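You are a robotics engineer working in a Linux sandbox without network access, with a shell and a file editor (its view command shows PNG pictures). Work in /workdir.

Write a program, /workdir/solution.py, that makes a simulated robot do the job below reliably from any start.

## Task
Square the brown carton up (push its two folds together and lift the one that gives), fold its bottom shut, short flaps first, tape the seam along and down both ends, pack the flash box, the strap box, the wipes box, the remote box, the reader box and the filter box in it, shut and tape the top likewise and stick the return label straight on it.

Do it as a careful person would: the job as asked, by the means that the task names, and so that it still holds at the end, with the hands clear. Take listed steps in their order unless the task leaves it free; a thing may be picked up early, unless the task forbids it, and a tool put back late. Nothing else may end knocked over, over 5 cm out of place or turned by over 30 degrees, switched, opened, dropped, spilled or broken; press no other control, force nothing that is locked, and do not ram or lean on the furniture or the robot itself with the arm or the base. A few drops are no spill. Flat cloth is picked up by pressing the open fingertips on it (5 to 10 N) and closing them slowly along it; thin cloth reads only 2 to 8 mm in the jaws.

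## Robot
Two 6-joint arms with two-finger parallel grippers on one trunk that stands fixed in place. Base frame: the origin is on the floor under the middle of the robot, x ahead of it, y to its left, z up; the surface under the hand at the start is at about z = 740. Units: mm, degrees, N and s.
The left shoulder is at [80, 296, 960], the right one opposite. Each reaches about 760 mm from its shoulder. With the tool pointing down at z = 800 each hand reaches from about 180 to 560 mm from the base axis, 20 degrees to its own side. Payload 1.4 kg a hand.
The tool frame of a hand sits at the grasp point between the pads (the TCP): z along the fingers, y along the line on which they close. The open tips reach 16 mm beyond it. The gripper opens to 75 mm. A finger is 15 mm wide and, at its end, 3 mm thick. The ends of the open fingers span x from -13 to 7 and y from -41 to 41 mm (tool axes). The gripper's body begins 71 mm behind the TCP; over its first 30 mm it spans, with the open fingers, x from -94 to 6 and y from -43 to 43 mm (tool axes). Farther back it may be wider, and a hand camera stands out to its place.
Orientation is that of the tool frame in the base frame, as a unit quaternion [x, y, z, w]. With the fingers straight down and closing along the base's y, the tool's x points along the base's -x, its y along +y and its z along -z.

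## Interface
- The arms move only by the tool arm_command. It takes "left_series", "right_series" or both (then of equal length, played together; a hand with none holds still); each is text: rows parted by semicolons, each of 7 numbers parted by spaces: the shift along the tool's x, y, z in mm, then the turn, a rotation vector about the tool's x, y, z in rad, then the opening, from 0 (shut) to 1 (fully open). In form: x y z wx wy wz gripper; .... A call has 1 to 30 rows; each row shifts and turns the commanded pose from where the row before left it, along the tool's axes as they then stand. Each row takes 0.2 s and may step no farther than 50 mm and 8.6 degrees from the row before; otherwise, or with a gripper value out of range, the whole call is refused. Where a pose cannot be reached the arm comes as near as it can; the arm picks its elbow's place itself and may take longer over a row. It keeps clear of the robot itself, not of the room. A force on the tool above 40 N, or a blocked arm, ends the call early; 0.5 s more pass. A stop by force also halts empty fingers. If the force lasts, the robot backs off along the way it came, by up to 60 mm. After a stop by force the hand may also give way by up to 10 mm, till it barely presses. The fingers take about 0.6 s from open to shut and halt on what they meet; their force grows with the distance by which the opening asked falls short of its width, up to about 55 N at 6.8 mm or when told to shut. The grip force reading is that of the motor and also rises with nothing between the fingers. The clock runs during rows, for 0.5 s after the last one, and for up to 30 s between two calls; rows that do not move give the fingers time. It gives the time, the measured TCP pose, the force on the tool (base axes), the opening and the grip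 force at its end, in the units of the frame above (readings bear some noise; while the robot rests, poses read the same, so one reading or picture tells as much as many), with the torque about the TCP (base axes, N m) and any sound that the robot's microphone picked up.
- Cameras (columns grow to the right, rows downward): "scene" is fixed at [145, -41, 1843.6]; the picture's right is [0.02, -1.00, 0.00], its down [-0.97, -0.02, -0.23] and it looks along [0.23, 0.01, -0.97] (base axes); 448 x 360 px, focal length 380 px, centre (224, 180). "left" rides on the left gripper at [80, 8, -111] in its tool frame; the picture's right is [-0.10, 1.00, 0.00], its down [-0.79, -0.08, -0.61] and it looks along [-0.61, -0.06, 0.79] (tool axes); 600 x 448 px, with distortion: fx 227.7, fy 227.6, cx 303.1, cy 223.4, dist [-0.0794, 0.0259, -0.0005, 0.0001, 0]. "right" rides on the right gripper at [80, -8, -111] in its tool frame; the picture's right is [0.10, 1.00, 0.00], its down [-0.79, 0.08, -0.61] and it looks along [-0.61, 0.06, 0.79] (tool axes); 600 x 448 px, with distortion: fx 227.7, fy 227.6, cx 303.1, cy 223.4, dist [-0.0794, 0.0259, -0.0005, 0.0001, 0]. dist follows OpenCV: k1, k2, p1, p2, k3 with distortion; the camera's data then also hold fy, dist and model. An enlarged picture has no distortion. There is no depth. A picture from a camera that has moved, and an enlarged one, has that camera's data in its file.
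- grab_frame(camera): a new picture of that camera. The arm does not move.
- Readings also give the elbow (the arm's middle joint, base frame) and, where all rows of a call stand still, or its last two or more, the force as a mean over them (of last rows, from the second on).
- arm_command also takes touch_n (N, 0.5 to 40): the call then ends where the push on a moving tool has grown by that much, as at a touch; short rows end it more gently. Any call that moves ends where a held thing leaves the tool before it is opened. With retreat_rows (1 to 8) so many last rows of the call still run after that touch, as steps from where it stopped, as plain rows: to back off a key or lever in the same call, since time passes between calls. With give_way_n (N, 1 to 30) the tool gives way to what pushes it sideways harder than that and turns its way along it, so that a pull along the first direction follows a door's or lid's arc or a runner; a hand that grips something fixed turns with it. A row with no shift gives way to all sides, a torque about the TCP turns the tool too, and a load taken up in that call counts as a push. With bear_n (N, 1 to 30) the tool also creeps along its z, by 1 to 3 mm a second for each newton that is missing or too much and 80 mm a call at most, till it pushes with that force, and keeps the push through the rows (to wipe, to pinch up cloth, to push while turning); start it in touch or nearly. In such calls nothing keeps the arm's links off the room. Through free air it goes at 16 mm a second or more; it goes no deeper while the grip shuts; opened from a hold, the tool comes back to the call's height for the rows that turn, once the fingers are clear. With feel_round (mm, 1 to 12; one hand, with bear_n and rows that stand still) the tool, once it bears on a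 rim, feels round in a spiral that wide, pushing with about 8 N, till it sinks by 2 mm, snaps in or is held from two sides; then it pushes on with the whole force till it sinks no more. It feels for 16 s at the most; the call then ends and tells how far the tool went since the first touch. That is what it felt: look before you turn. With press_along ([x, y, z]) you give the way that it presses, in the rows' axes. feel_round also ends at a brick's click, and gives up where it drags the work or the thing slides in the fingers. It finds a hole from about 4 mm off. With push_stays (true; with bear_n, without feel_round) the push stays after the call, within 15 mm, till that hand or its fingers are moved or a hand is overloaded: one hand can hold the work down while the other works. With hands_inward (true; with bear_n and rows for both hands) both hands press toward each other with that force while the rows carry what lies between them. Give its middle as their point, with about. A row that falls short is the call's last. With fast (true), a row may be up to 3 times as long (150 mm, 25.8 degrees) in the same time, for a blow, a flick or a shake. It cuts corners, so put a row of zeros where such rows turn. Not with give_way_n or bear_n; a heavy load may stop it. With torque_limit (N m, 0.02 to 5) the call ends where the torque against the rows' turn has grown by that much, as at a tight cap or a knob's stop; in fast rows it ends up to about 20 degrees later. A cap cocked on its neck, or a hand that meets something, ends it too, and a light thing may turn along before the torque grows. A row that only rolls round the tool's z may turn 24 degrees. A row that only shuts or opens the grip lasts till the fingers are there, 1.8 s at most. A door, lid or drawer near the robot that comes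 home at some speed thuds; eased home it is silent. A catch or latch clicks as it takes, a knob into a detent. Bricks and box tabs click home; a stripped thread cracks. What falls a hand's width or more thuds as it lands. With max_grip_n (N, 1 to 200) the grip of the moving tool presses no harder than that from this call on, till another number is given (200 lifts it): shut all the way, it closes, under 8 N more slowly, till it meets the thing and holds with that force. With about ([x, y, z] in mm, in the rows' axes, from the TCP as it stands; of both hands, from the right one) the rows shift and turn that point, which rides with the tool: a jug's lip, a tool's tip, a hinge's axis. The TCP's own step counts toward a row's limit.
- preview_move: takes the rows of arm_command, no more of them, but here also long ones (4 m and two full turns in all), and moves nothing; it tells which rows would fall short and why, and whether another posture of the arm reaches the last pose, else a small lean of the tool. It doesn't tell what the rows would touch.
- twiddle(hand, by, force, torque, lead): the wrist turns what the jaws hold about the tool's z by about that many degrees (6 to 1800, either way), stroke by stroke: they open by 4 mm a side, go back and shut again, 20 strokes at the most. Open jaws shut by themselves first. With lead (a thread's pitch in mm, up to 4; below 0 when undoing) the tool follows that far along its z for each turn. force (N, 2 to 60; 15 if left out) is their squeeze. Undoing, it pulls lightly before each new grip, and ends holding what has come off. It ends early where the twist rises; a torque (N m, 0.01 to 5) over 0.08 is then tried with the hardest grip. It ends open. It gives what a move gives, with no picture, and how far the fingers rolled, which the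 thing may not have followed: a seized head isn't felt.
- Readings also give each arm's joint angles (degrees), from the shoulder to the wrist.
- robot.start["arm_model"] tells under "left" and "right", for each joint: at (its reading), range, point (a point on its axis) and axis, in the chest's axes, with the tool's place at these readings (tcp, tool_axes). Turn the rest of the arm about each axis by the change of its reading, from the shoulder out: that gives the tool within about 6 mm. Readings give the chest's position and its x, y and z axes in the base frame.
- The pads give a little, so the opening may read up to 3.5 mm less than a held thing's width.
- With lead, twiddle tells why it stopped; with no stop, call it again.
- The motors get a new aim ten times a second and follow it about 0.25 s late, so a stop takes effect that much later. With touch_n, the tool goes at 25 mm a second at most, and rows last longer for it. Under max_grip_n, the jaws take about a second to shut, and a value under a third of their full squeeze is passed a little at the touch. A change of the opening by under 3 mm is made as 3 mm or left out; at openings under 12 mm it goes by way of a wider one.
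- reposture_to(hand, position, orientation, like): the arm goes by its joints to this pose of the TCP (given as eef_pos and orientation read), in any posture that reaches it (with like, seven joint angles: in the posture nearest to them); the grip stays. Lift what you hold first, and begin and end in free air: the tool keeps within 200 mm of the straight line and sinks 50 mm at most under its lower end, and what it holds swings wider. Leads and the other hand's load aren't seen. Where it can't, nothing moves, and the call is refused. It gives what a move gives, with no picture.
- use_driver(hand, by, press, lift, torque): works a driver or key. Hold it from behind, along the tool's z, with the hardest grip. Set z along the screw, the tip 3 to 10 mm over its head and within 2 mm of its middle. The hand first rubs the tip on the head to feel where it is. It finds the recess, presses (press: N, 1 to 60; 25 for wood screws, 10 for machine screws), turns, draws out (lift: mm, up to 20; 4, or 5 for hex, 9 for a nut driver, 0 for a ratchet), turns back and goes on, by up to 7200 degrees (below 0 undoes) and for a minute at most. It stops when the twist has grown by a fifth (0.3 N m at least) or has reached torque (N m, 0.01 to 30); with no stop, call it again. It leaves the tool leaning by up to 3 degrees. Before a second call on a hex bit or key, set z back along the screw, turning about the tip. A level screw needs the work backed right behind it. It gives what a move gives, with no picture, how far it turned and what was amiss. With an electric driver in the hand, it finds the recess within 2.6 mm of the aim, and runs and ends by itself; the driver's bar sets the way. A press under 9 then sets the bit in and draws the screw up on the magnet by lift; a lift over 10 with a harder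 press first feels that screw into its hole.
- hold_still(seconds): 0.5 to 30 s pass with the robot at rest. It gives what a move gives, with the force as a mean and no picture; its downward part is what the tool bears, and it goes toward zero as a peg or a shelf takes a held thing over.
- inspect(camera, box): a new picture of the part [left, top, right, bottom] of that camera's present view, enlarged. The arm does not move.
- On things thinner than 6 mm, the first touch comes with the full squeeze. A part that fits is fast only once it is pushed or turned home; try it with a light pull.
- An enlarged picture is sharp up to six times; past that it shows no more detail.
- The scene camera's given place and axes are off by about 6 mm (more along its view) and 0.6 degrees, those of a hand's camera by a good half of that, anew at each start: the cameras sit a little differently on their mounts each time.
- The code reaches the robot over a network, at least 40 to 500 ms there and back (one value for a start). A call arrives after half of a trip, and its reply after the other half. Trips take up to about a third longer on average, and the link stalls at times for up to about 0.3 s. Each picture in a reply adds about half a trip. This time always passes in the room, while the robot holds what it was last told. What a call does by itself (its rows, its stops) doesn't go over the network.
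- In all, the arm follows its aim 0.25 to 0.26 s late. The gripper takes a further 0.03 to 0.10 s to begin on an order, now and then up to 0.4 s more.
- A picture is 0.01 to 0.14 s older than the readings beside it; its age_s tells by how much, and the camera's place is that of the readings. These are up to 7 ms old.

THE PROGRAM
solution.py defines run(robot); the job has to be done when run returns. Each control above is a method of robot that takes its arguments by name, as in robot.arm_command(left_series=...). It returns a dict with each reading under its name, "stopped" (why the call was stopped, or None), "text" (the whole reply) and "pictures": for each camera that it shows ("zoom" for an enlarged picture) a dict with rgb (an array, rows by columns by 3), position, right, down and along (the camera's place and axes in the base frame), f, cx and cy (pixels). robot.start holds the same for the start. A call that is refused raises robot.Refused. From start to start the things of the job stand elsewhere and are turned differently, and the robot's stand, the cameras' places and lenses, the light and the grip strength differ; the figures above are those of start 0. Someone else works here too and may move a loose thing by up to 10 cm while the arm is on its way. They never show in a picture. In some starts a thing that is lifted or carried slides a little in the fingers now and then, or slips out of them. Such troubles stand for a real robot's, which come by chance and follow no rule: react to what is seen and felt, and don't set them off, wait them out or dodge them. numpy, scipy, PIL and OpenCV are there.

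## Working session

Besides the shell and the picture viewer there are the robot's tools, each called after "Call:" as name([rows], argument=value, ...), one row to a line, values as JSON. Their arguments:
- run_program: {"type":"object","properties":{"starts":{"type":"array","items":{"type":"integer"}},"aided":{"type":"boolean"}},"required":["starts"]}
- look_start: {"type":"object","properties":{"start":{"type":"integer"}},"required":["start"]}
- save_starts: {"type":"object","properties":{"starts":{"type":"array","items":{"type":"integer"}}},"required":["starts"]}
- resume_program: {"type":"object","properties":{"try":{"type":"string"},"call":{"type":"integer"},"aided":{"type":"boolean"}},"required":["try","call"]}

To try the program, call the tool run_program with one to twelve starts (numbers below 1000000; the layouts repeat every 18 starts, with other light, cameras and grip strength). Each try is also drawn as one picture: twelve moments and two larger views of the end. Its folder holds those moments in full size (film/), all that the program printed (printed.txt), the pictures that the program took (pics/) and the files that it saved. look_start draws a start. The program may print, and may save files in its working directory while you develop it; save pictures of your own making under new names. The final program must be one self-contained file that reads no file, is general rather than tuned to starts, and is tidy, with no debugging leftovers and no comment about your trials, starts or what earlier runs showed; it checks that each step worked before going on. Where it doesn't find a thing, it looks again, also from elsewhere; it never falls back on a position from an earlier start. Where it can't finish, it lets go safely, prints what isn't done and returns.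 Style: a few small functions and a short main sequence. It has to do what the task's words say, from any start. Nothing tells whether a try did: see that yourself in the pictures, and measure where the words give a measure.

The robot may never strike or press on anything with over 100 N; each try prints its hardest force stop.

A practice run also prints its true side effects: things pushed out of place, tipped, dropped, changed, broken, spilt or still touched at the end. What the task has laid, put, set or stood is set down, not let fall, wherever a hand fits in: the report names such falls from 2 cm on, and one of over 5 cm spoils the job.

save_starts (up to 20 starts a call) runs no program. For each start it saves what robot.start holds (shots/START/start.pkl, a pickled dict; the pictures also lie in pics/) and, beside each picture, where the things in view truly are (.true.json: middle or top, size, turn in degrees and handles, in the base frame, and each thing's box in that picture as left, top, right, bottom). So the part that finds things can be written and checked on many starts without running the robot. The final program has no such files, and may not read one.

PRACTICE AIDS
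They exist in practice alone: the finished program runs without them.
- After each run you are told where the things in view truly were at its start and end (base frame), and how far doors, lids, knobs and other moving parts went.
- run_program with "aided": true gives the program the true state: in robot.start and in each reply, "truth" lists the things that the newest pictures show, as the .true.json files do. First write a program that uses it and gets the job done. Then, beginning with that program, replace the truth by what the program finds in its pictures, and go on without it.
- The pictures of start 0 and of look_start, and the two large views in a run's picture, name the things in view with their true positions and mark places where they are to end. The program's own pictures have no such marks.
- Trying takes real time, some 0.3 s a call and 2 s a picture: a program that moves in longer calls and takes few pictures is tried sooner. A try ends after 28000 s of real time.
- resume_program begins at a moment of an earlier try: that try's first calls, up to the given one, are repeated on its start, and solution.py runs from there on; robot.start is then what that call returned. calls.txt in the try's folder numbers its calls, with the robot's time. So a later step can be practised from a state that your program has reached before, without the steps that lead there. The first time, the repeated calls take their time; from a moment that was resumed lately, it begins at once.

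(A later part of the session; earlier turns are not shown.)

```bash
cd /workdir; cat src/6*.py src/7*.py
```

```text
# ---------------------------------------------------------------- looking and planning

ROOM = corners((-500, -1500, TABLE), (1500, 1500, TABLE))


class Bench(Rig):
    """The robot at the table, with the places where it has last seen the things."""

    def __init__(self, robot):
        super().__init__(robot)
        self.places, self.forms = {}, {}

    def note(self, thing, place):
        self.places[thing.name], self.forms[thing.name] = place, thing
        self.blocks[thing.name] = [Block(place, *solid) for solid in thing.solids]
        return place

    def forget(self, name):
        self.blocks.pop(name, None)

    def postures(self, hand, count=30000):
        """Random postures that hold the tool, pointing downward, over the table."""
        q = RANDOM.uniform((-75, -25, 35, -72, -72, -108), (75, 75, 155, 80, 72, 108), (count, 6))
        p, R = forward(q, self.arms[hand].base)
        q = q[(p[:, 0] > 240) & (p[:, 2] > 820) & (p[:, 2] < 1080) & (R[:, 2, 2] < -.1)]
        return q[self.clearance(hand, q, 75) > 22]

    def outlook(self, hand, point, offset):
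        """A posture in which a hand's camera sees a point from about this offset, clear of the fingers."""
        q, lens = self.postures(hand), self.arms[hand].mounted
        p, R = forward(q, self.arms[hand].base)
        eye = p + R @ lens.position
        sight = np.einsum('nij,ni->nj', R, point - eye) / norm(point - eye)[:, None]
        cost = norm(eye - point - offset) + 600 * np.maximum(norm(sight - (-.15, 0, .99)) - .2, 0)
        return self.arms[hand].way(q[cost.argmin()], 75)

    def hand_view(self, hand, points, side):
        self.travel(hand, self.outlook(hand, points.mean(0), vec(*side) / norm(side) * (130 + norm(np.ptp(points, axis=0)) / 2)))
        return self.view(points, hand)

    def looks(self, points, near, free):
        """Ever more views of some points: as the arms stand, with the free ones drawn back, and from their cameras."""
        yield [self.view(points, camera) for camera in ('scene', *near)]
        for hand in free:
            self.rest(hand, 2)
        scene = self.view(points)
        yield [scene]
        for side in (-.2, 0, 1), (-.5, .5, 1), (-.5, -.5, 1):
            for hand in sorted(free, key=lambda hand: norm(SHOULDER[hand] - points.mean(0)))[:1]:
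                yield [scene, self.hand_view(hand, points, side)]

    def sweep(self, free):
        """Views of the whole table."""
        yield [self.view(ROOM)]
        for hand in free:
            for y in 520, 330, 120:
                middle = vec(self.places['table'].x + 200, SIDE[hand] * y, TABLE)
                yield [self.hand_view(hand, around(middle[None], 220), (-.3, 0, 1))]
            self.rest(hand, 2)

    def guesses(self, thing, view, near=ORIGIN, reach=np.inf):
        """Places on the table, clear of other things, where a view shows a patch of a thing's colour."""
        kinds, point, least = thing.clue
        others = [block for other in (GUN, FEEDER, LEAFLET) if other.name != thing.name
                  for block in self.blocks.get(other.name, ())]
        spots = [spot for spot in view.blobs(kinds, point[2], least)
                 if self.inset(spot) > 0 and norm(spot[:2] - near[:2]) < reach
                 and all(block.distance(spot) > 0 for block in others)]
        return [Place(*spot[:2], yaw).moved(-point[0], -point[1]) for spot in spots[:6]
                for yaw in range(-90, thing.period - 90, 15)]

    def inset(self, points):
        """How far points lie inside the table's edge."""
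        return -self.blocks['table'][0].distance(points * (1, 1, 0) + 370 * Z)

    def spot(self, forms, views, starts, least=.5):
        """The form and place of a thing that agree best with these views, if one shows this share of it well."""
        found = [(form, search(views, form.shape, starts)) for form in forms if starts]
        found.sort(key=lambda hit: -sum(view.score(placed(hit[0].shape, *hit[1])) for view in views))
        for form, place in found[:1]:
            shape = placed(form.shape, *place)
            sights = [(view.seen(shape), view.match(shape) - form.match) for view in views]
            if any(seen > least and fits > 0 for seen, fits in sights) and all(
                    seen < .3 or fits > -.3 for seen, fits in sights):
                return form, place
        return None

    def find(self, *forms, near=(), free=HANDS):
        """Looks for a thing, in any of these forms, round its last place and then everywhere.

        near: hands whose cameras help from where they are; free: those that may be moved for a better look.
        """
        name = forms[0].name
        last, found = self.places.get(name), None
        if last:
            points = np.vstack([points_of(placed(form.shape, *last)) for form in forms])
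            found = self.spot(forms, [self.view(around(points, 30), camera) for camera in ('scene', *near)], [last], .3)
            if not found or found[1].apart(last) > 30:
                found = self.seek(forms, self.looks(around(points, 130), near, free), last, 220)
        found = found or self.seek(forms, self.sweep(free), ORIGIN, np.inf)
        if not found:
            raise Failed(f'the {name} is not to be seen')
        return self.note(found[0], found[1].facing((last or ORIGIN).yaw, found[0].period))

    def seek(self, forms, looks, near, reach):
        for views in looks:
            guesses = [guess for view in views for guess in self.guesses(forms[0], view, near, reach)]
            found = self.spot(forms, views, [near] * (near != ORIGIN) + guesses)
            if found:
                return found
        return None

    def stays(self, name, near):
        """Tells whether a thing is still where it was last seen, as far as pictures from here show."""
        form, place = self.forms[name], self.places[name]
        shape = placed(form.shape, *place)
        views = [self.view(around(points_of(shape), 30), camera) for camera in ('scene', *near)]
        views = [view for view in views if view.seen(shape) > .25]
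        return not views or (max(view.match(shape) for view in views) > form.match - .2
                             and search(views, form.shape, [place]).apart(place) < 20)

    def survey(self):
        """Finds the table and what lies on it in the scene camera's picture. Gives the things that it shows well."""
        view = self.view(ROOM)
        table = self.note(TOP, search([view], TOP.shape, [(x, y, 0) for x in (200, 300) for y in (0, 150)]))
        wood = view.lens.lift(np.argwhere(view.kinds.T == WOOD), TABLE)
        wood = table.local(wood[(self.inset(wood) > 0) & (wood[:, 0] < table.x + 250)])
        self.blocks['table'][0] = Block(table, (0, np.percentile(wood[:, 1], .3), 0), (820, 620, TABLE))
        starts = [table.moved(x, y, yaw) for x in (410, 450, 490) for y in range(-100, 101, 50) for yaw in (-20, 0, 20)]
        leaflet = search([view], LEAFLET.shape, starts)
        self.note(LEAFLET, leaflet if 380 < table.local(leaflet.at(0, 0, 0))[0] < 540 else table.moved(390))
        shown = []
        for thing in TRAY, FLAT, GUN, FEEDER:
            found = self.spot([thing], [view], self.guesses(thing, view))
            if found:
                shown.append(thing)
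                self.note(thing, found[1].facing(0, thing.period))
        return view, shown

    def finger_postures(self, hand, backdrop, count):
        """Postures, unlike each other, in which the scene camera shows both fingertips against a light ground."""
        light = cv2.blur(np.isin(backdrop.kinds, (WOOD, CARD, WHITE)).astype(np.float32), (15, 15)) > .9
        q, lens = self.postures(hand, 60000), backdrop.lens
        p, R = forward(q, self.arms[hand].base)
        tips = p[:, None] + vec((0, 40, 12), (0, -40, 12)) @ R.transpose(0, 2, 1)
        column, row = np.clip(lens.project(tips), 0, lens.size - 1).astype(int).T
        sight = abs(np.einsum('nij,ni->nj', R, p - lens.position)) / norm(p - lens.position)[:, None]
        ahead = p + (R @ (-.3, 0, .95)) * (p[:, 2:] - TABLE) / np.maximum(-R[:, 2:] @ (-.3, 0, .95), .1)
        good = (light[row, column].all(0) & (np.minimum(row, column).min(0) > 10) & (sight[:, 1] < .6)
                & (sight[:, 2] < .8) & (p[:, 2] < 1000) & (REGION.distance(ahead) < -60) & (SIDE[hand] * p[:, 1] > -130))
        middles, radii = balls(q[good], self.arms[hand].base, 75)
        q = np.array([k for k, ends, m in zip(q[good], tips[good], middles)
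                      if not hidden(lens.position, ends, m[:15], radii[:15] + 15).any()])
        if len(q) < count:
            raise Failed('the scene camera does not show the work place')
        chosen, weights = [q[0]], vec(2, 2, 1.5, 1, 1, .7)
        while len(chosen) < count:
            chosen.append(q[np.min([norm((q - k) * weights) for k in chosen], 0).argmax()])
        return chosen

    def finger_shots(self, hand, backdrop):
        arm, shots, chosen = self.arms[hand], [], self.finger_postures(hand, backdrop, 11)
        while chosen:
            q = chosen.pop(int(np.argmin([norm(k - arm.q) for k in chosen])))
            self.travel(hand, arm.way(q, 75))
            for camera, points in ('scene', arm.point() + corners((-60,) * 3, (60,) * 3)), (hand, ROOM):
                view = self.view(points, camera, arms_too=True)
                shots.append(Shot(camera, hand, arm.joints() - arm.offsets, arm.width, view))
        self.rest(hand, 2)
        return shots

    def calibrate(self):
        """Shows the fingers to the scene camera and the table to the hands' cameras, and solves for their errors."""
        for hand in HANDS:
            self.rest(hand, 2)
        backdrop, things = self.survey()
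        self.blocks['unknown'] = [Block(self.places['table'], (0, -620, 0), (820, 620, 815))]
        shots = [Shot('scene', None, None, 0, self.view(around(points_of(placed(t.shape, *self.places[t.name])), 40)))
                 for t in things]
        for attempt in range(2):
            shots += [shot for hand in HANDS for shot in self.finger_shots(hand, backdrop)]
            calibration = Calibration(shots, things, [self.places[thing.name] for thing in things])
            if calibration.solve() < 1.6:
                break
        self.scene_error, errors = calibration.split(calibration.errors)
        for hand, arm in self.arms.items():
            arm.offsets, arm.mount, arm.base = errors[hand]
            arm.aim = Way(*arm.pose(), arm.aim.grip, ZERO, ZERO)
        del self.blocks['unknown']


# ---------------------------------------------------------------- plans
# A plan gives the phases of a step for the place of a thing. A phase holds the ways of one hand or both and their
# pace; the first one is where the hands hover. A plan's numbers with defaults may be varied to suit the arms' reach.

def both(step, ways):
    """A phase for both hands, from a function that gives the ways for a side."""
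    return dict(step=step, **{hand: ways(side) for hand, side in SIDE.items()})


SLIDE = 60  # how far the opened carton is shoved to the right, to make room for folding it over


def squaring(flat, along=-28, left_aside=44, left=10, right_aside=46, right=26):
    """The left hand stops one fold, and the right one pushes the other against it, lifts it and folds it over."""
    def stop(y, z, push=0, down=0):
        return Way(flat.at(along, 185 + y, TABLE + z), lean(left_aside, left, flat.yaw), 0, flat.R @ (0, -push, -down))

    def poke(y, z, push=0, down=0, steeper=0):
        return Way(flat.at(along, y - 185, TABLE + z), lean(steeper - right_aside, right, flat.yaw), 35,
                   flat.R @ (0, push, -down), vec(6, -17.5, 16.5))

    def fold(angle, push, down=0, slide=0):
        return poke(151 - slide - 150 * cos(angle), 3.5 + 150 * sin(angle), push, down, max(angle - 80, 0) / 2.5)

    def arc(*stops):
        return dict(step=6, left=[stop(1, 0, push, 4) for _, push, _ in stops], right=[fold(*at) for at in stops])

    along = np.clip(along, -38, 30)
    return (dict(left=[stop(8, 90)], right=[poke(-15, 90)]),
            dict(step=10, left=[stop(7, 12), stop(7, 0), stop(7, 0, 0, 4)],
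                 right=[poke(-15, 12), poke(-15, 0), poke(-15, 0, 0, 3)]),
            dict(right=[poke(-15, 8.7), poke(-7, 8.7), poke(-2, 8.7), poke(4, 8.7)]),
            arc((2.5, 5, 0), (5, 9, 0), (8, 17, 0), (12, 17, 0), (18, 15, 0), (30, 9, 0), (45, 6, 0)),
            arc((60, 4, 1), (75, 3.5, 3), (90, 3, 7), (99, 1.5, 12)),
            dict(step=8, left=[stop(14, 8), stop(18, 30), stop(8, 30, 3), stop(8 - SLIDE, 30, 6), stop(8 - SLIDE, 30, 3)],
                 right=[*2 * [fold(99, 1.5, 12)], fold(99, 2, 6), fold(99, 2, 6, SLIDE), fold(100, 1.5, 12, SLIDE)]),
            dict(left=[stop(30 - SLIDE, 45), stop(175 - SLIDE, 190)]),
            dict(step=8, right=[fold(angle, 0, down, SLIDE) for angle, down in ((110, 11), (122, 8), (136, 6))]),
            dict(step=8, right=[fold(120, 0, 3, SLIDE), fold(105, 0, 1, SLIDE), fold(97, 0, 0, SLIDE).but(12 * Z),
                                fold(90, 0, 0, SLIDE).but(55 * Z)]))


Tipping = namedtuple('Tipping', 'along z far half after angle', defaults=[90])
CARRY = Tipping(0, 840, 100, 111.5, (0, 0, 0), 0)
STAND_UP = Tipping(-10, 840, 137, 111.5, (-25, 0, -90))
FIRST_FLIP = Tipping(0, 866, 110, 76.5, (0, 0, 0))
SECOND_FLIP = Tipping(-20, 852, 73, 76.5, (0, 0, 0))


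def tipping(kind, place, end, pitch):
    """Both hands hug the carton and turn its near side up, so that it comes to stand at end.

    kind tells the grip's place along the carton and its height, how far the far side lies beyond it, half the
    carton's width, and the carton's place after the turn as seen from the grip.
    """
    def hug(step, *stops):
        return both(step, lambda side: [
            Way(at.at(0, side * (kind.half + out), z), at.R @ rot(Y, -angle) @ rot(X, -side * 27) @ DOWN, 0,
                -side * push * at.R @ Y, vec(-2, -4 * side, 14)) for at, z, angle, out, push in stops])

    start, end = place.moved(kind.along), end.moved(yaw=-kind.after[2]).moved(-kind.after[0])
    level, last = TABLE + kind.far - 2, pitch - kind.angle
    turn = [(start.toward(end, u)._replace(yaw=start.toward(end, min(2 * u, 1)).yaw),
             TABLE + 15 + (kind.z - TABLE) * cos(t) + kind.far * sin(t), pitch - t, 0, 9)
            for u, t in np.linspace((0, 0), (1, kind.angle), 7)]
    return (hug(15, (start, kind.z + 65, pitch, 40, 0)), hug(15, (start, kind.z, pitch, 22, 0)),
            hug(5, (start, kind.z, pitch, 0, 0), (start, kind.z, pitch, 0, 9)), hug(15, *turn),
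            hug(4, (end, level, last, 0, 9), (end, level, last, 0, 0), (end, level, last, 25, 0)),
            hug(15, (end, level + 55, 0, 40, 0)))


def short_flaps(place, hinge, deepest, ahead):
    """Each hand folds the short flap on its side in to its deepest angle, and draws out again."""
    frame = place.moved(yaw=90)

    def way(side, angle, off=0, out=62):
        along, normal = vec(0, -side * sin(angle), cos(angle)), vec(0, side * cos(angle), sin(angle))
        R = lean(0, np.interp(angle, (0, 60, 150), (ahead, ahead - 12, 3)), frame.yaw) @ DOWN
        R = R @ rot(X, -side * np.interp(angle, (0, 80, 150), (45, 30, 18))) @ DOWN @ rot(Z, 90 * side)
        return Way(frame.world(vec(0, side * 110, hinge) + out * along + (1.5 + off) * normal), R, 0,
                   frame.R @ normal * (-3 if angle > 5 and not off else 0))

    return (both(15, lambda side: [way(side, 0, 35, 110)]), both(15, lambda side: [way(side, 0, 22)]),
            both(10, lambda side: [way(side, min(angle, deepest[side])) for angle in range(0, 157, 12)]),
            both(10, lambda side: [way(side, min(angle, deepest[side]), 2) for angle in (125, 105, 85)]
                 + [way(side, 90, 120)]))


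def swivelling(hand, place, end, z, ahead):
    """A hand pinches the long flap on its side and drags the carton to end."""
    def pinch(at, up, grip):
        return Way(at.at(0, SIDE[hand] * 76, z + up), lean(0, ahead, at.yaw), grip, ZERO, ZERO)

    return ({hand: [pinch(place, 60, 50)]}, {hand: [pinch(place, 0, 50)], 'step': 10},
            {hand: [pinch(place, 0, 0)], 'max_grip_n': 200},
            {hand: [*(pinch(place.toward(end, k / 8), 3, 0) for k in range(9)), pinch(end, 0, 0)], 'step': 10, 'turn': 4},
            {hand: [pinch(end, 0, 50)]}, {hand: [pinch(end, 60, 50)]})


def flap_way(place, side, hinge, angle, along=-15, push=0, off=0, out=63):
    """A fingertip on a long flap that stands at an angle, out from its hinge and off its face."""
    normal = vec(0, side * cos(angle), sin(angle))
    point = vec(along, side * 74, hinge) + out * vec(0, -side * sin(angle), cos(angle)) + (1.5 + off) * normal
    return Way(place.world(point), lean(side * 55, 0, place.yaw + (30 if side > 0 else -5)), 0,
               -push * place.R @ normal, vec(-2, -3 * side, 16))


def flap_fold(place, side, hinge):
    """Ways that hover beside a long flap, come up to it and fold it shut."""
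    return ([flap_way(place, side, hinge, 0, off=40, out=115)],
            [flap_way(place, side, hinge, 0, off=off, out=66) for off in (22, 2)],
            [flap_way(place, side, hinge, angle, np.interp(angle, (45, 80), (-15, -15 - 18 * side)), 5.5)
             for angle in (0, 8, 15, 22, 30, 45, 60, 75, 90)])


def pin_way(place, top, along, across, push, up=0, drag=0):
    """The left fingertip on the shut flaps, leaning well to the left."""
    return Way(place.at(along, across, top + up), lean(59, 0, place.yaw + 22), 0, place.R @ (drag, 0, -push),
               vec(-2, -3, 16))


def pinning(place, hinge):
    """The left hand slides over the seam, to hold both shut flaps, and the right one leaves."""
    return (dict(step=5, left=[pin_way(place, hinge + 2, -40, *stop) for stop in ((11, 5), (-14, 3), (-14, 12))]),
            dict(right=[flap_way(place, -1, hinge, 90, 3, off=3), flap_way(place, -1, hinge, 90, 3, off=90, out=10)]))


def bottom_long_flaps(place):
    """Both hands fold the long flaps at once."""
    hinge = UPSIDE_DOWN + 50.5
    return (*(both(step, lambda side: flap_fold(place, side, hinge)[k]) for k, step in enumerate((15, 10, 8))),
            *pinning(place, hinge))


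def top_long_flaps(place):
    """The left hand holds the near short flap down on the boxes while the right long flap is folded, then its own."""
    def press(along, z, *force):
        return Way(place.at(along, 28, hinge + z), lean(-4, 25, place.yaw), 0, place.R @ (force or ZERO))

    def hold(push, down):
        return flap_way(place, -1, hinge, 90, 15, out=58).but(force=place.R @ (0, push, -down))

    hinge = UPRIGHT + 50.5
    left, right = (flap_fold(place, side, hinge) for side in (1, -1))
    return (dict(left=[press(-58, 110)], right=right[0]),
            dict(step=8, left=[press(-58, 32), press(-52, 2, 0, 0, -3), press(-50, -17, 0, 0, -13)]),
            dict(step=10, right=right[1]),
            dict(step=8, left=10 * [press(-50, -17, 0, -4, -13)], right=right[2] + [hold(0, 15)]),
            dict(step=12, left=[press(-52, 7), press(-70, 120), left[0][0].but(25 * Z), *left[0], *left[1]]),
            dict(step=8, left=left[2], right=5 * [hold(4, 15)] + [hold(push, 12) for push in (3, 2, 1, 0)]),
            *pinning(place, hinge))


FROM_BEHIND = Grasp(vec(50, 0, 767), lean(0, 15) @ rot(Z, 180))  # leaves the camera over the gun's head, for taping


def from_front(ahead):
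    return Grasp(vec(45, 0, 767), lean(0, ahead))


def from_above(box, ahead):
    return Grasp(vec(0, 0, 744 + max(box_size(box)[2] - 4, 22)), lean(0, ahead))


def picking(hand, thing, grasp, place):
    """Hovers over a thing, goes down, grips it and lifts it."""
    def ways(grip, *stops):
        return [Way(place.world(grasp.p + (-back, 0, up)), place.R @ grasp.R, grip, ZERO, ZERO) for back, up in stops]

    wide, back = np.clip(thing.freight.width + 24, 60, 75), 45 * grasp.R[0, 2]
    return ({hand: ways(wide, (back, 80))}, {hand: ways(wide, (0, 35), (0, 0)), 'step': 12},
            {hand: ways(0, (0, 0)), 'max_grip_n': thing.freight.squeeze},
            {hand: ways(0, (0, 30), (back, 90)), 'step': 12})


def stroke(place, top, grasp):
    """Rolls tape up the far end, along the seam and down the near end, and cuts it; the left hand holds the carton."""
    def gun(along, up, steep, push=0, down=0):
        axes = place.R @ rot(Y, steep) @ rot(X, 90)
        return grasp.way(ROLLER, place.at(along, 0, top + up), axes, 0, place.R @ (push, 0, -down))

    def pin(*numbers, **more):
        return pin_way(place, top, *numbers, **more)

    return (dict(right=[gun(150, 55, 62)]), dict(right=[gun(150, 0, 70), gun(140, -52, 82)]),
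            dict(step=4, left=[pin(-40, -14, 12), *2 * [pin(-40, -14, 12, drag=5)], *5 * [pin(-40, -14, 12)]],
                 right=[gun(127, -52, 82), gun(121.5, -52, 82, -9), gun(121.5, -8, 82, -9), gun(124, 16, 80),
                        gun(100, 18, 76), gun(100, 11.5, 76, 0, 7), gun(60, 11.5, 68, 0, 7), gun(30, 11.5, 58, 0, 7)]),
            dict(step=10, left=[pin(-40, -14, 0, 12), pin(-20, 50, 0, 12), pin(-20, 50, 12)]),
            dict(step=4, left=5 * [pin(-20, 50, 12)] + 2 * [pin(-20, 50, 20, drag=-5)],
                 right=[gun(-40, 11.5, 50, 0, 7), gun(-100, 11.5, 42, 0, 7), gun(-104, 14, 42), gun(-126, 14, 40),
                        gun(-126, -14, 38), gun(-121.5, -14, 38, 9), gun(-121.5, -60, 38, 9)]),
            dict(turn=1.5, right=[gun(-121.5, -60, 52, 9)]),
            dict(step=5, left=[pin(-20, 50, 12)], right=[gun(-140, -55, 52)]),
            dict(left=[pin(-20, 50, 0, 5), pin(-20, 110, 0, 70)], right=[gun(-150, -30, 52), gun(-150, 50, 50)]))


# a box's place in the carton, the floor under it, and how far the hand leans ahead to take it, to set it and aside
Berth = namedtuple('Berth', 'along across floor take ahead aside')
BERTHS = [Berth(55, 28, 748, 28, 32, 17), Berth(55, -27, 748, 28, 32, 17), Berth(50, -36, 780, 12, 24, 13),
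          Berth(50, 42, 788, 12, 24, 13), Berth(48, 31, 748, 20, 26, 17), Berth(48, -29, 748, 20, 26, 17)]


def box_size(box):
    (low, high), = box.solids
    return vec(*high) - low


def box_drop(box, berth, place, grasp):
    """Lowers a box between the flaps to its berth, and leaves it there."""
    def ways(grip):
        return [Way(place.at(along - back, berth.across * share, z),
                    lean(-np.sign(berth.across) * berth.aside * share, ahead, place.yaw), grip, ZERO, ZERO)
                for back, share, z in ((3, 0, 985), (3, 0, 865), (3, .3, 835), (0, 1, max(level + 12, 812)), (0, 1, level))]

    length, width, height = box_size(box)
    taken, up = atan2(grasp.R[0, 2], -grasp.R[2, 2]), grasp.p[2] - 744
    ahead = np.clip(berth.ahead, taken - 8, taken + 12)
    along = berth.along + grasp.p[0] - (up - height / 2) * sin(ahead - taken)
    level = berth.floor + up + 6 + length / 4 * abs(sin(ahead - taken))
    return (dict(left=ways(0)[:1]), dict(step=10, left=ways(0)[1:]), dict(left=ways(width + 8)[-1:]),
            dict(left=ways(width + 8)[-2::-1]))


def label_axes(yaw, pitch):
    """The tool pointing along yaw and down by pitch, with one finger above the other."""
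    return rot(Z, yaw) @ rot(Y, pitch) @ np.column_stack([-Y, -Z, X])


def label_pick(feeder, pitch=25, aside=0):
    """Slips the jaws over the label's free end, grips it and peels it off the feeder."""
    def way(back, up, grip):
        return Way(feeder.at(-57 - back, 0, 820 + up), label_axes(feeder.yaw + aside, pitch), grip, ZERO, ZERO)

    return (dict(right=[way(35, 80, 34)]), dict(step=10, right=[way(35, 10, 34), way(0, 0, 34)]),
            dict(right=[way(0, 0, 0)], max_grip_n=200), dict(step=8, right=[way(25, 25, 0), way(25, 60, 0), way(10, 140, 0)]))


def label_stick(place, aside, pitch=28):
    """The right hand lays the label down from its far end on, and the left one holds it and smooths it."""
    def lay(along, up, grip=0):
        return Way(spot.at(along, 0, top + up), label_axes(place.yaw + aside, pitch), grip)

    def rub(along, across, up, push=0):
        return Way(spot.at(along, across, top + up), lean(35, 15, place.yaw), 0, -push * Z, vec(-2, -3, 16))

    spot, top = place.moved(20, -30), UPRIGHT + 53
    smooth = [way for across in (0, -24, 24) for end in (-72, 30)
              for way in (rub(-10, across, 8), rub(-10, across, 0, 8), rub(end, across, 0, 8), rub(end, across, 8))]
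    return (dict(right=[lay(-45, 120)], left=[rub(15, 120, 90)]), dict(step=10, right=[lay(-45, 80)]),
            dict(step=3, right=[lay(-45, 62), lay(-52, 45), lay(-60, 25), lay(-64, 6)]),
            dict(step=8, left=[rub(15, 0, 50), rub(15, 0, 2), rub(15, 0, 0, 8)]), dict(right=[lay(-64, 8, 11)]),
            dict(step=4, right=[lay(-92, 15, 11), lay(-100, 50, 11)]),
            dict(step=6, left=[rub(15, 0, 8), *smooth, rub(30, 24, 70)]))
```

```bash
cd /workdir; cat src/8*.py src/9*.py
```

```text
# ---------------------------------------------------------------- carrying plans out

def ease(lacks, usual, spreads):
    """The cost and the numbers that leave the least lacks and stray little from the usual ones."""
    if not len(usual):
        return 0, []
    found = least_squares(lambda u: np.r_[lacks(usual + u * spreads), u], np.zeros(len(usual)), max_nfev=15, ftol=.01)
    return found.cost, list(usual + found.x * spreads)


def usual_numbers(plan):
    return plan.__defaults__ or ()


class Planner(Bench):
    """Suits plans to the arms' reach and to the room on the table, and carries them out."""

    def strain(self, phases, thing):
        """By how much each way of a plan for a thing falls short of the joints' limits and of room."""
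        lacks = []
        for hand, arm in self.arms.items():
            ways = [way for phase in phases for way in phase.get(hand, ())]
            if ways:
                q = arm.solve(ways)
                lacks += [9 - slack(q - arm.offsets).ravel(),
                          .4 * (8 - self.clearance(hand, q, ways[0].grip, (thing.name, *HANDS)))]
        return np.maximum(np.concatenate(lacks), 0)

    def crowding(self, thing, place):
        """By how much a thing at a place would overhang the table or come too near others."""
        grid = vec(*itertools.product(np.linspace(0, 1, 5), np.linspace(0, 1, 5), (0, 1)))
        points = place.world(np.vstack([low + grid * (vec(*high) - low) for low, high in thing.solids]))
        points[:, 2] = np.maximum(points[:, 2], TABLE + 5)
        gaps = [min(block.distance(points).min() for block in blocks) for name, blocks in self.blocks.items()
                if name not in (thing.name, 'table')]
        return np.maximum(np.r_[.4 * (10 - self.inset(points).min()), .6 * (25 - vec(*gaps))], 0)

    def suit(self, thing, plan, place):
        """How badly a plan suits a place at best, and the plan's numbers for that."""
        usual = usual_numbers(plan)
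        cost, numbers = ease(lambda x: self.strain(plan(place, *x), thing), usual, np.full(len(usual), 10))
        return cost, numbers

    def choose(self, thing, plan, place):
        return plan(place, *self.suit(thing, plan, place)[1])

    def station(self, thing, guesses, *plans):
        """A place for a thing, near one of the guesses, where there is room for it and for all these plans."""
        def lacks(x):
            place, numbers = Place(*x[:3]), iter(x[3:])
            phases = [phase for plan in plans for phase in plan(place, *(next(numbers) for _ in usual_numbers(plan)))]
            return np.r_[self.strain(phases, thing), self.crowding(thing, place)]

        usual = [number for plan in plans for number in usual_numbers(plan)]
        starts = sorted(([*guess, *usual] for guess in guesses), key=lambda x: norm(lacks(x)))[:4]
        return Place(*min(ease(lacks, x, (60, 60, *np.full(len(x) - 2, 10))) for x in starts)[1][:3])

    def do(self, *phases):
        for phase in phases:
            if self.move(**phase):
                raise Failed('a hand was stopped')

    def steer(self, hand, ways, axes=(1, 1, 1), within=1):
        """Goes through ways in free air and makes up, along these axes, for what friction holds the arm back."""
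        bias = ZERO
        for way in ways:
            for _ in range(4):
                self.do({hand: [way.but(bias)]})
                miss = (way.p - self.arms[hand].point(way.at)) * axes
                if norm(miss) < within:
                    break
                bias = bias + miss

    def hover(self, phase):
        for hand in HANDS:
            if hand in phase:
                self.travel(hand, *phase[hand])

    def withdraw(self, *hands):
        for hand in hands or HANDS:
            self.rest(hand, 1)

    def approach(self, forms, plan, free=HANDS):
        """Does the first two phases of a plan, anew whenever the thing has moved meanwhile. Gives the other phases."""
        thing, place = forms[0], self.find(*forms, free=free)
        for _ in range(5):
            numbers = self.suit(thing, plan, place)[1]
            hover = plan(place, *numbers)[0]
            hands = [hand for hand in HANDS if hand in hover]
            self.hover(hover)
            before, place = place, self.find(*forms, near=hands, free=free)
            hover, down, *rest = plan(place, *numbers)
            if place.apart(before) < 25 and all(norm(self.arms[hand].aim.tcp - hover[hand][0].tcp) < 30 for hand in hands):
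                self.do(hover)
                if not self.move(**down, touch_n=14) and self.stays(thing.name, hands):
                    return rest
                self.do(hover)
                place = self.find(*forms, near=hands, free=free)
        raise Failed(f'the {thing.name} cannot be reached')

    def take(self, hand, thing, plan, free=HANDS):
        """Picks a thing up, and notes how it sits in the jaws."""
        arm = self.arms[hand]
        shut, up = self.approach([thing], plan, free)
        place, way, (p, R) = self.places[thing.name], arm.aim, arm.pose()
        self.do(shut)
        if abs(arm.width - thing.freight.width) > 5:
            raise Failed(f'the {thing.name} is not in the jaws')
        self.forget(thing.name)
        arm.carry(thing, Grasp(place.local(p) * (1, 0, 1), place.R.T @ way.R @ rot(Y, rotvec(way.R.T @ R)[1])))
        self.do(up)

    def holds(self, hand):
        arm = self.arms[hand]
        return bool(arm.held) and abs(arm.width - arm.held.freight.width) < 6

    def check_grasp(self, hand):
        """Looks whether the held thing has slid in the jaws, and notes how it sits now."""
        def model(*slide):
            return posed(solid(arm.held.shape), *arm.grasp.slid(*slide).pose(*arm.pose()))

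        arm = self.arms[hand]
        views = [self.view(around(points_of(model(0, 0, 0)), 30), camera) for camera in ('scene', hand)]
        if not self.holds(hand):
            raise Failed(f'the {arm.held.name} has slipped out of the jaws')
        arm.carry(arm.held, arm.grasp.slid(*fit(views, model, ZERO, (4, 4, 3), 3, 3)))

    def lay(self, hand, place):
        """Sets the held thing down."""
        arm = self.arms[hand]
        thing = arm.held
        self.travel(hand, picking(hand, thing, arm.grasp, place)[0][hand][0].but(grip=0))
        self.check_grasp(hand)
        hover, down, _, _ = picking(hand, thing, arm.grasp, place)
        way = down[hand][-1].but(grip=0)
        self.do({hand: [way.but(30 * Z), way.but(3 * Z)], 'step': 10})
        arm.carry()
        self.do({hand: [way]}, {hand: down[hand][-1:]}, {hand: down[hand][::-1] + hover[hand]})
        self.note(thing, place)

    def recover(self):
        """Eases off, lifts the hands clear, sets down what they carry and draws them back."""
        for hand, arm in self.arms.items():
            if arm.held and not self.holds(hand):
                self.note(arm.held, Place(*arm.point()[:2], self.places[arm.held.name].yaw))
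                arm.carry()
            way = Way(*arm.pose(), 0 if arm.held else max(arm.width + 10, arm.aim.grip), ZERO, ZERO)
            if arm.aim.force.any() or self.clearance(hand, arm.joints(), arm.width) < 15:
                self.go(hand, way)
                self.go(hand, way.but(25 * (Z - way.R[:, 2])), way.but(110 * Z - 25 * way.R[:, 2]))
        for hand, arm in self.arms.items():
            if arm.held:
                self.lay(hand, self.places[arm.held.name])
        self.withdraw()


# ---------------------------------------------------------------- the job

TO_FOLD = carton(UPRIGHT, OPEN, SHUT)


class Job(Planner):
    """The steps of the job. Each looks first at how things stand, so it can be begun anew."""

    def __init__(self, robot):
        super().__init__(robot)
        self.home = None

    def middle(self, x, yaw):
        """A place for the carton between the tray and the tape gun, at least x ahead."""
        gun = self.home or self.places[GUN.name]
        return Place(max(x, self.places['table'].x + 90), (self.places['tray'].y + gun.y) / 4, yaw)

    def expect(self, wanted, *others, why):
        self.find(wanted, *others)
        if self.forms[wanted.name] is not wanted:
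            raise Failed(why)

    def prepare(self):
        self.calibrate()
        self.survey()
        for thing in TRAY, GUN, FEEDER, FLAT:
            self.find(thing)
        for box in BOXES:
            self.places[box.name] = self.places['tray']
            self.find(box)

    def take_gun_from_front(self):
        self.take(RIGHT, GUN, lambda place, ahead=10: picking(RIGHT, GUN, from_front(ahead), place))
        self.home = self.home or self.places[GUN.name]

    def turn_gun(self):
        """Lays the gun down so that it can be gripped from behind."""
        self.take_gun_from_front()
        place = self.places[GUN.name]
        self.blocks['work'] = [Block(self.middle(400, 0), (-150, -170, 0), (150, 170, 790)),
                               Block(self.places['carton'], (-90, -255, 0), (20, 0, 790))]
        guesses = [Place(place.x + x, place.y + y, yaw).moved(-90) for x in (-50, 0, 50) for y in (-140, -70, 0)
                   for yaw in (-100, -80, 70, 90)]
        grasp, load, self.right.load = self.right.grasp, self.right.load, Load()
        park = self.station(GUN, guesses, lambda park: picking(RIGHT, GUN, FROM_BEHIND, park),
                            lambda park: picking(RIGHT, GUN, grasp, park))
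        self.right.load = load
        del self.blocks['work']
        self.lay(RIGHT, park)
        self.withdraw(RIGHT)

    def return_gun(self):
        while self.find(GUN).apart(self.home) > 25:
            self.take_gun_from_front()
            self.lay(RIGHT, self.home)
            self.withdraw(RIGHT)

    def square(self):
        near, crack, *rest, back = self.approach([FLAT], squaring)
        rise = self.right.point(self.right.aim.at)[2] - TABLE - 1.3
        self.steer(RIGHT, [way.but(rise * Z) for way in near[RIGHT]], Z)
        self.do(crack, *rest)
        self.wait(2)
        self.do(back)
        self.note(lying(), self.places['carton'].moved(0, 75 - SLIDE))
        self.withdraw()
        self.expect(lying(), lying(30), FLAT, why='the carton has not stayed square')

    def tip(self, kind, thing, after, guess, pitch, *plans):
        """Turns the carton by a quarter, to a place that suits the next plans."""
        place = self.find(thing)
        end = self.station(after, [guess], lambda end, pitch=pitch: tipping(kind, place, end, pitch), *plans)
        self.do(*self.approach([thing], lambda place, pitch=pitch: tipping(kind, place, end, pitch)))
        self.note(after, end)
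        self.withdraw()
        self.expect(after, thing, why='the carton has not turned')

    def fold_short_flaps(self, height, lower, deepest):
        forms = [carton(height, upper, lower) for upper in (HALF_SHUT, OPEN)]
        fold, back = self.approach(forms, lambda place, ahead=20: short_flaps(place, height + 46.5, deepest, ahead))
        self.do(fold)
        self.wait(9)
        self.do(back)
        self.withdraw()
        self.expect(*forms, why='the short flaps are not folded')

    def swivel(self, hand, thing, guess, *plans):
        """Drags the carton by a long flap to a place that suits the next plans."""
        z = thing.solids[0][1][2] - 16
        place = self.find(thing)
        roomy = thing._replace(solids=[*thing.solids, ((0, -30, 0), (170, 30, 900))]) if hand == LEFT else thing
        end = self.station(roomy, [guess], lambda end, ahead=45: swivelling(hand, place, end, z, ahead), *plans)
        shut, *rest = self.approach([thing], lambda place, ahead=45: swivelling(hand, place, end, z, ahead))
        self.do(shut)
        if self.arms[hand].width < 1.2:
            raise Failed('the flap is not in the jaws')
        self.do(*rest)
        self.note(thing, end)
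        self.withdraw()
        if self.find(thing).apart(end) > 45:
            raise Failed('the carton has not followed')

    def seal(self, height, lower, plan):
        """Folds the long flaps shut and tapes the seam."""
        shut, ajar, unfolded = (carton(height, upper, lower) for upper in (SHUT, AJAR, HALF_SHUT))
        self.do(*self.approach([unfolded, ajar, shut], plan))
        if self.left.point(self.left.aim.at)[2] > height + 66:
            raise Failed('the long flaps do not shut')
        self.note(shut, self.places['carton'])
        self.take(RIGHT, GUN, lambda place: picking(RIGHT, GUN, FROM_BEHIND, place), [RIGHT])
        place = self.find(shut, near=[LEFT], free=())
        self.hover(stroke(place, height + 52.5, self.right.grasp)[0])
        self.check_grasp(RIGHT)
        self.heard.clear()
        self.do(*stroke(place, height + 52.5, self.right.grasp))
        sounds = [sound for sound in self.heard if sound in ('rip', 'snap')]
        self.withdraw(LEFT)
        self.lay(RIGHT, self.places[GUN.name])
        self.withdraw(RIGHT)
        if len(sounds) < 16 or 'snap' in sounds[:-1]:
            raise Failed('the tape has not gone on in one strip')
        self.expect(shut, ajar, why='the tape does not hold')

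    def pack(self, number):
        box, berth = BOXES[number], BERTHS[number]
        self.take(LEFT, box, lambda place, ahead=berth.take: picking(LEFT, box, from_above(box, ahead), place))
        place = self.find(TO_FOLD, free=[RIGHT])
        self.hover(box_drop(box, berth, place, self.left.grasp)[0])
        self.check_grasp(LEFT)
        hover, lower, let_go, back = box_drop(box, berth, place, self.left.grasp)
        self.do(hover, lower)
        self.wait()
        self.left.carry()
        self.do(let_go, back)

    def label(self):
        self.do(*self.approach([FEEDER], label_pick))
        shut = carton(UPRIGHT, SHUT, SHUT)
        phases = self.choose(shut, lambda place, pitch=28: label_stick(place, 0, pitch), self.find(shut, free=[LEFT]))
        self.hover(phases[0])
        self.do(*phases[1:-1])
        self.withdraw(RIGHT)
        self.do(phases[-1])
        self.withdraw()

    def stand_up(self):
        def hug(place, pitch=64):
            return tipping(STAND_UP, place, place.moved(yaw=-90), pitch)[:3]

        if self.suit(lying(), hug, self.find(lying()))[0] > 2:
            self.tip(CARRY, lying(), lying(), self.middle(400, 0), 25, hug)
        self.tip(STAND_UP, lying(), carton(UPSIDE_DOWN), self.middle(330, -90), 62,
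                 lambda place, ahead=20: short_flaps(place, UPSIDE_DOWN + 46.5, {1: 138, -1: 138}, ahead))

    def shut_bottom(self):
        self.fold_short_flaps(UPSIDE_DOWN, OPEN, {1: 138, -1: 138})

    def turn_bottom(self):
        self.swivel(LEFT, carton(UPSIDE_DOWN, HALF_SHUT), self.middle(450, -22), bottom_long_flaps,
                    lambda place: stroke(place, UPSIDE_DOWN + 52.5, FROM_BEHIND))

    def tape_bottom(self):
        self.seal(UPSIDE_DOWN, OPEN, bottom_long_flaps)

    def flip_once(self):
        self.tip(FIRST_FLIP, carton(UPSIDE_DOWN, SHUT), ON_END, self.middle(405, 0), 69,
                 lambda place, pitch=64: tipping(SECOND_FLIP, place, place, pitch))

    def flip_again(self):
        self.tip(SECOND_FLIP, ON_END, TO_FOLD, self.middle(400, 0), 64,
                 lambda place: [phase for box, berth in zip(BOXES[:4], BERTHS)
                                for phase in box_drop(box, berth, place, from_above(box, 20))[:2]])

    def turn_between(self):
        self.swivel(RIGHT, TO_FOLD, self.middle(385, 90),
                    lambda place: box_drop(BOXES[4], BERTHS[4], place.moved(yaw=-180), from_above(BOXES[4], 20)),
                    lambda place, ahead=20: short_flaps(place.moved(yaw=-180), UPRIGHT + 46.5, {1: 100, -1: 145}, ahead))
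        self.note(TO_FOLD, self.places['carton'].moved(yaw=-180))

    def shut_top(self):
        self.fold_short_flaps(UPRIGHT, SHUT, {1: 100, -1: 145})

    def turn_top(self):
        self.swivel(LEFT, carton(UPRIGHT, HALF_SHUT, SHUT), self.middle(450, -22), top_long_flaps,
                    lambda place: stroke(place, UPRIGHT + 52.5, FROM_BEHIND),
                    lambda place, pitch=28: label_stick(place, 0, pitch))

    def tape_top(self):
        self.seal(UPRIGHT, SHUT, top_long_flaps)

    def attempt(self, step, *arguments):
        """Does a step, and begins it anew a few times if it fails."""
        for tries_left in range(3, -1, -1):
            try:
                return step(self, *arguments)
            except (Failed, self.robot.Refused):
                with contextlib.suppress(Failed, self.robot.Refused):
                    self.recover()
                if not tries_left:
                    raise


STEPS = [('find the things', Job.prepare), ('lay the tape gun ready', Job.turn_gun),
         ('square the carton up', Job.square), ('stand it on its top', Job.stand_up),
         ('fold the short bottom flaps', Job.shut_bottom), ('turn the carton for taping', Job.turn_bottom),
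         ('shut and tape the bottom', Job.tape_bottom), ('tip the carton on its end', Job.flip_once),
         ('stand it upright', Job.flip_again),
         *((f'pack the {box.name}', Job.pack, k) for k, box in enumerate(BOXES[:4])),
         ('turn the carton for packing', Job.turn_between),
         *((f'pack the {box.name}', Job.pack, k) for k, box in enumerate(BOXES[4:], 4)),
         ('fold the short top flaps', Job.shut_top), ('turn the carton for taping again', Job.turn_top),
         ('shut and tape the top', Job.tape_top), ('put the tape gun back', Job.return_gun),
         ('stick the label on', Job.label)]


def run(robot):
    job = Job(robot)
    for number, (_, *step) in enumerate(STEPS):
        try:
            job.attempt(*step)
        except (Failed, robot.Refused) as error:
            print(f'Stopped, as {error}. Not done:', ', '.join(name for name, *_ in STEPS[number:]))
            return
```

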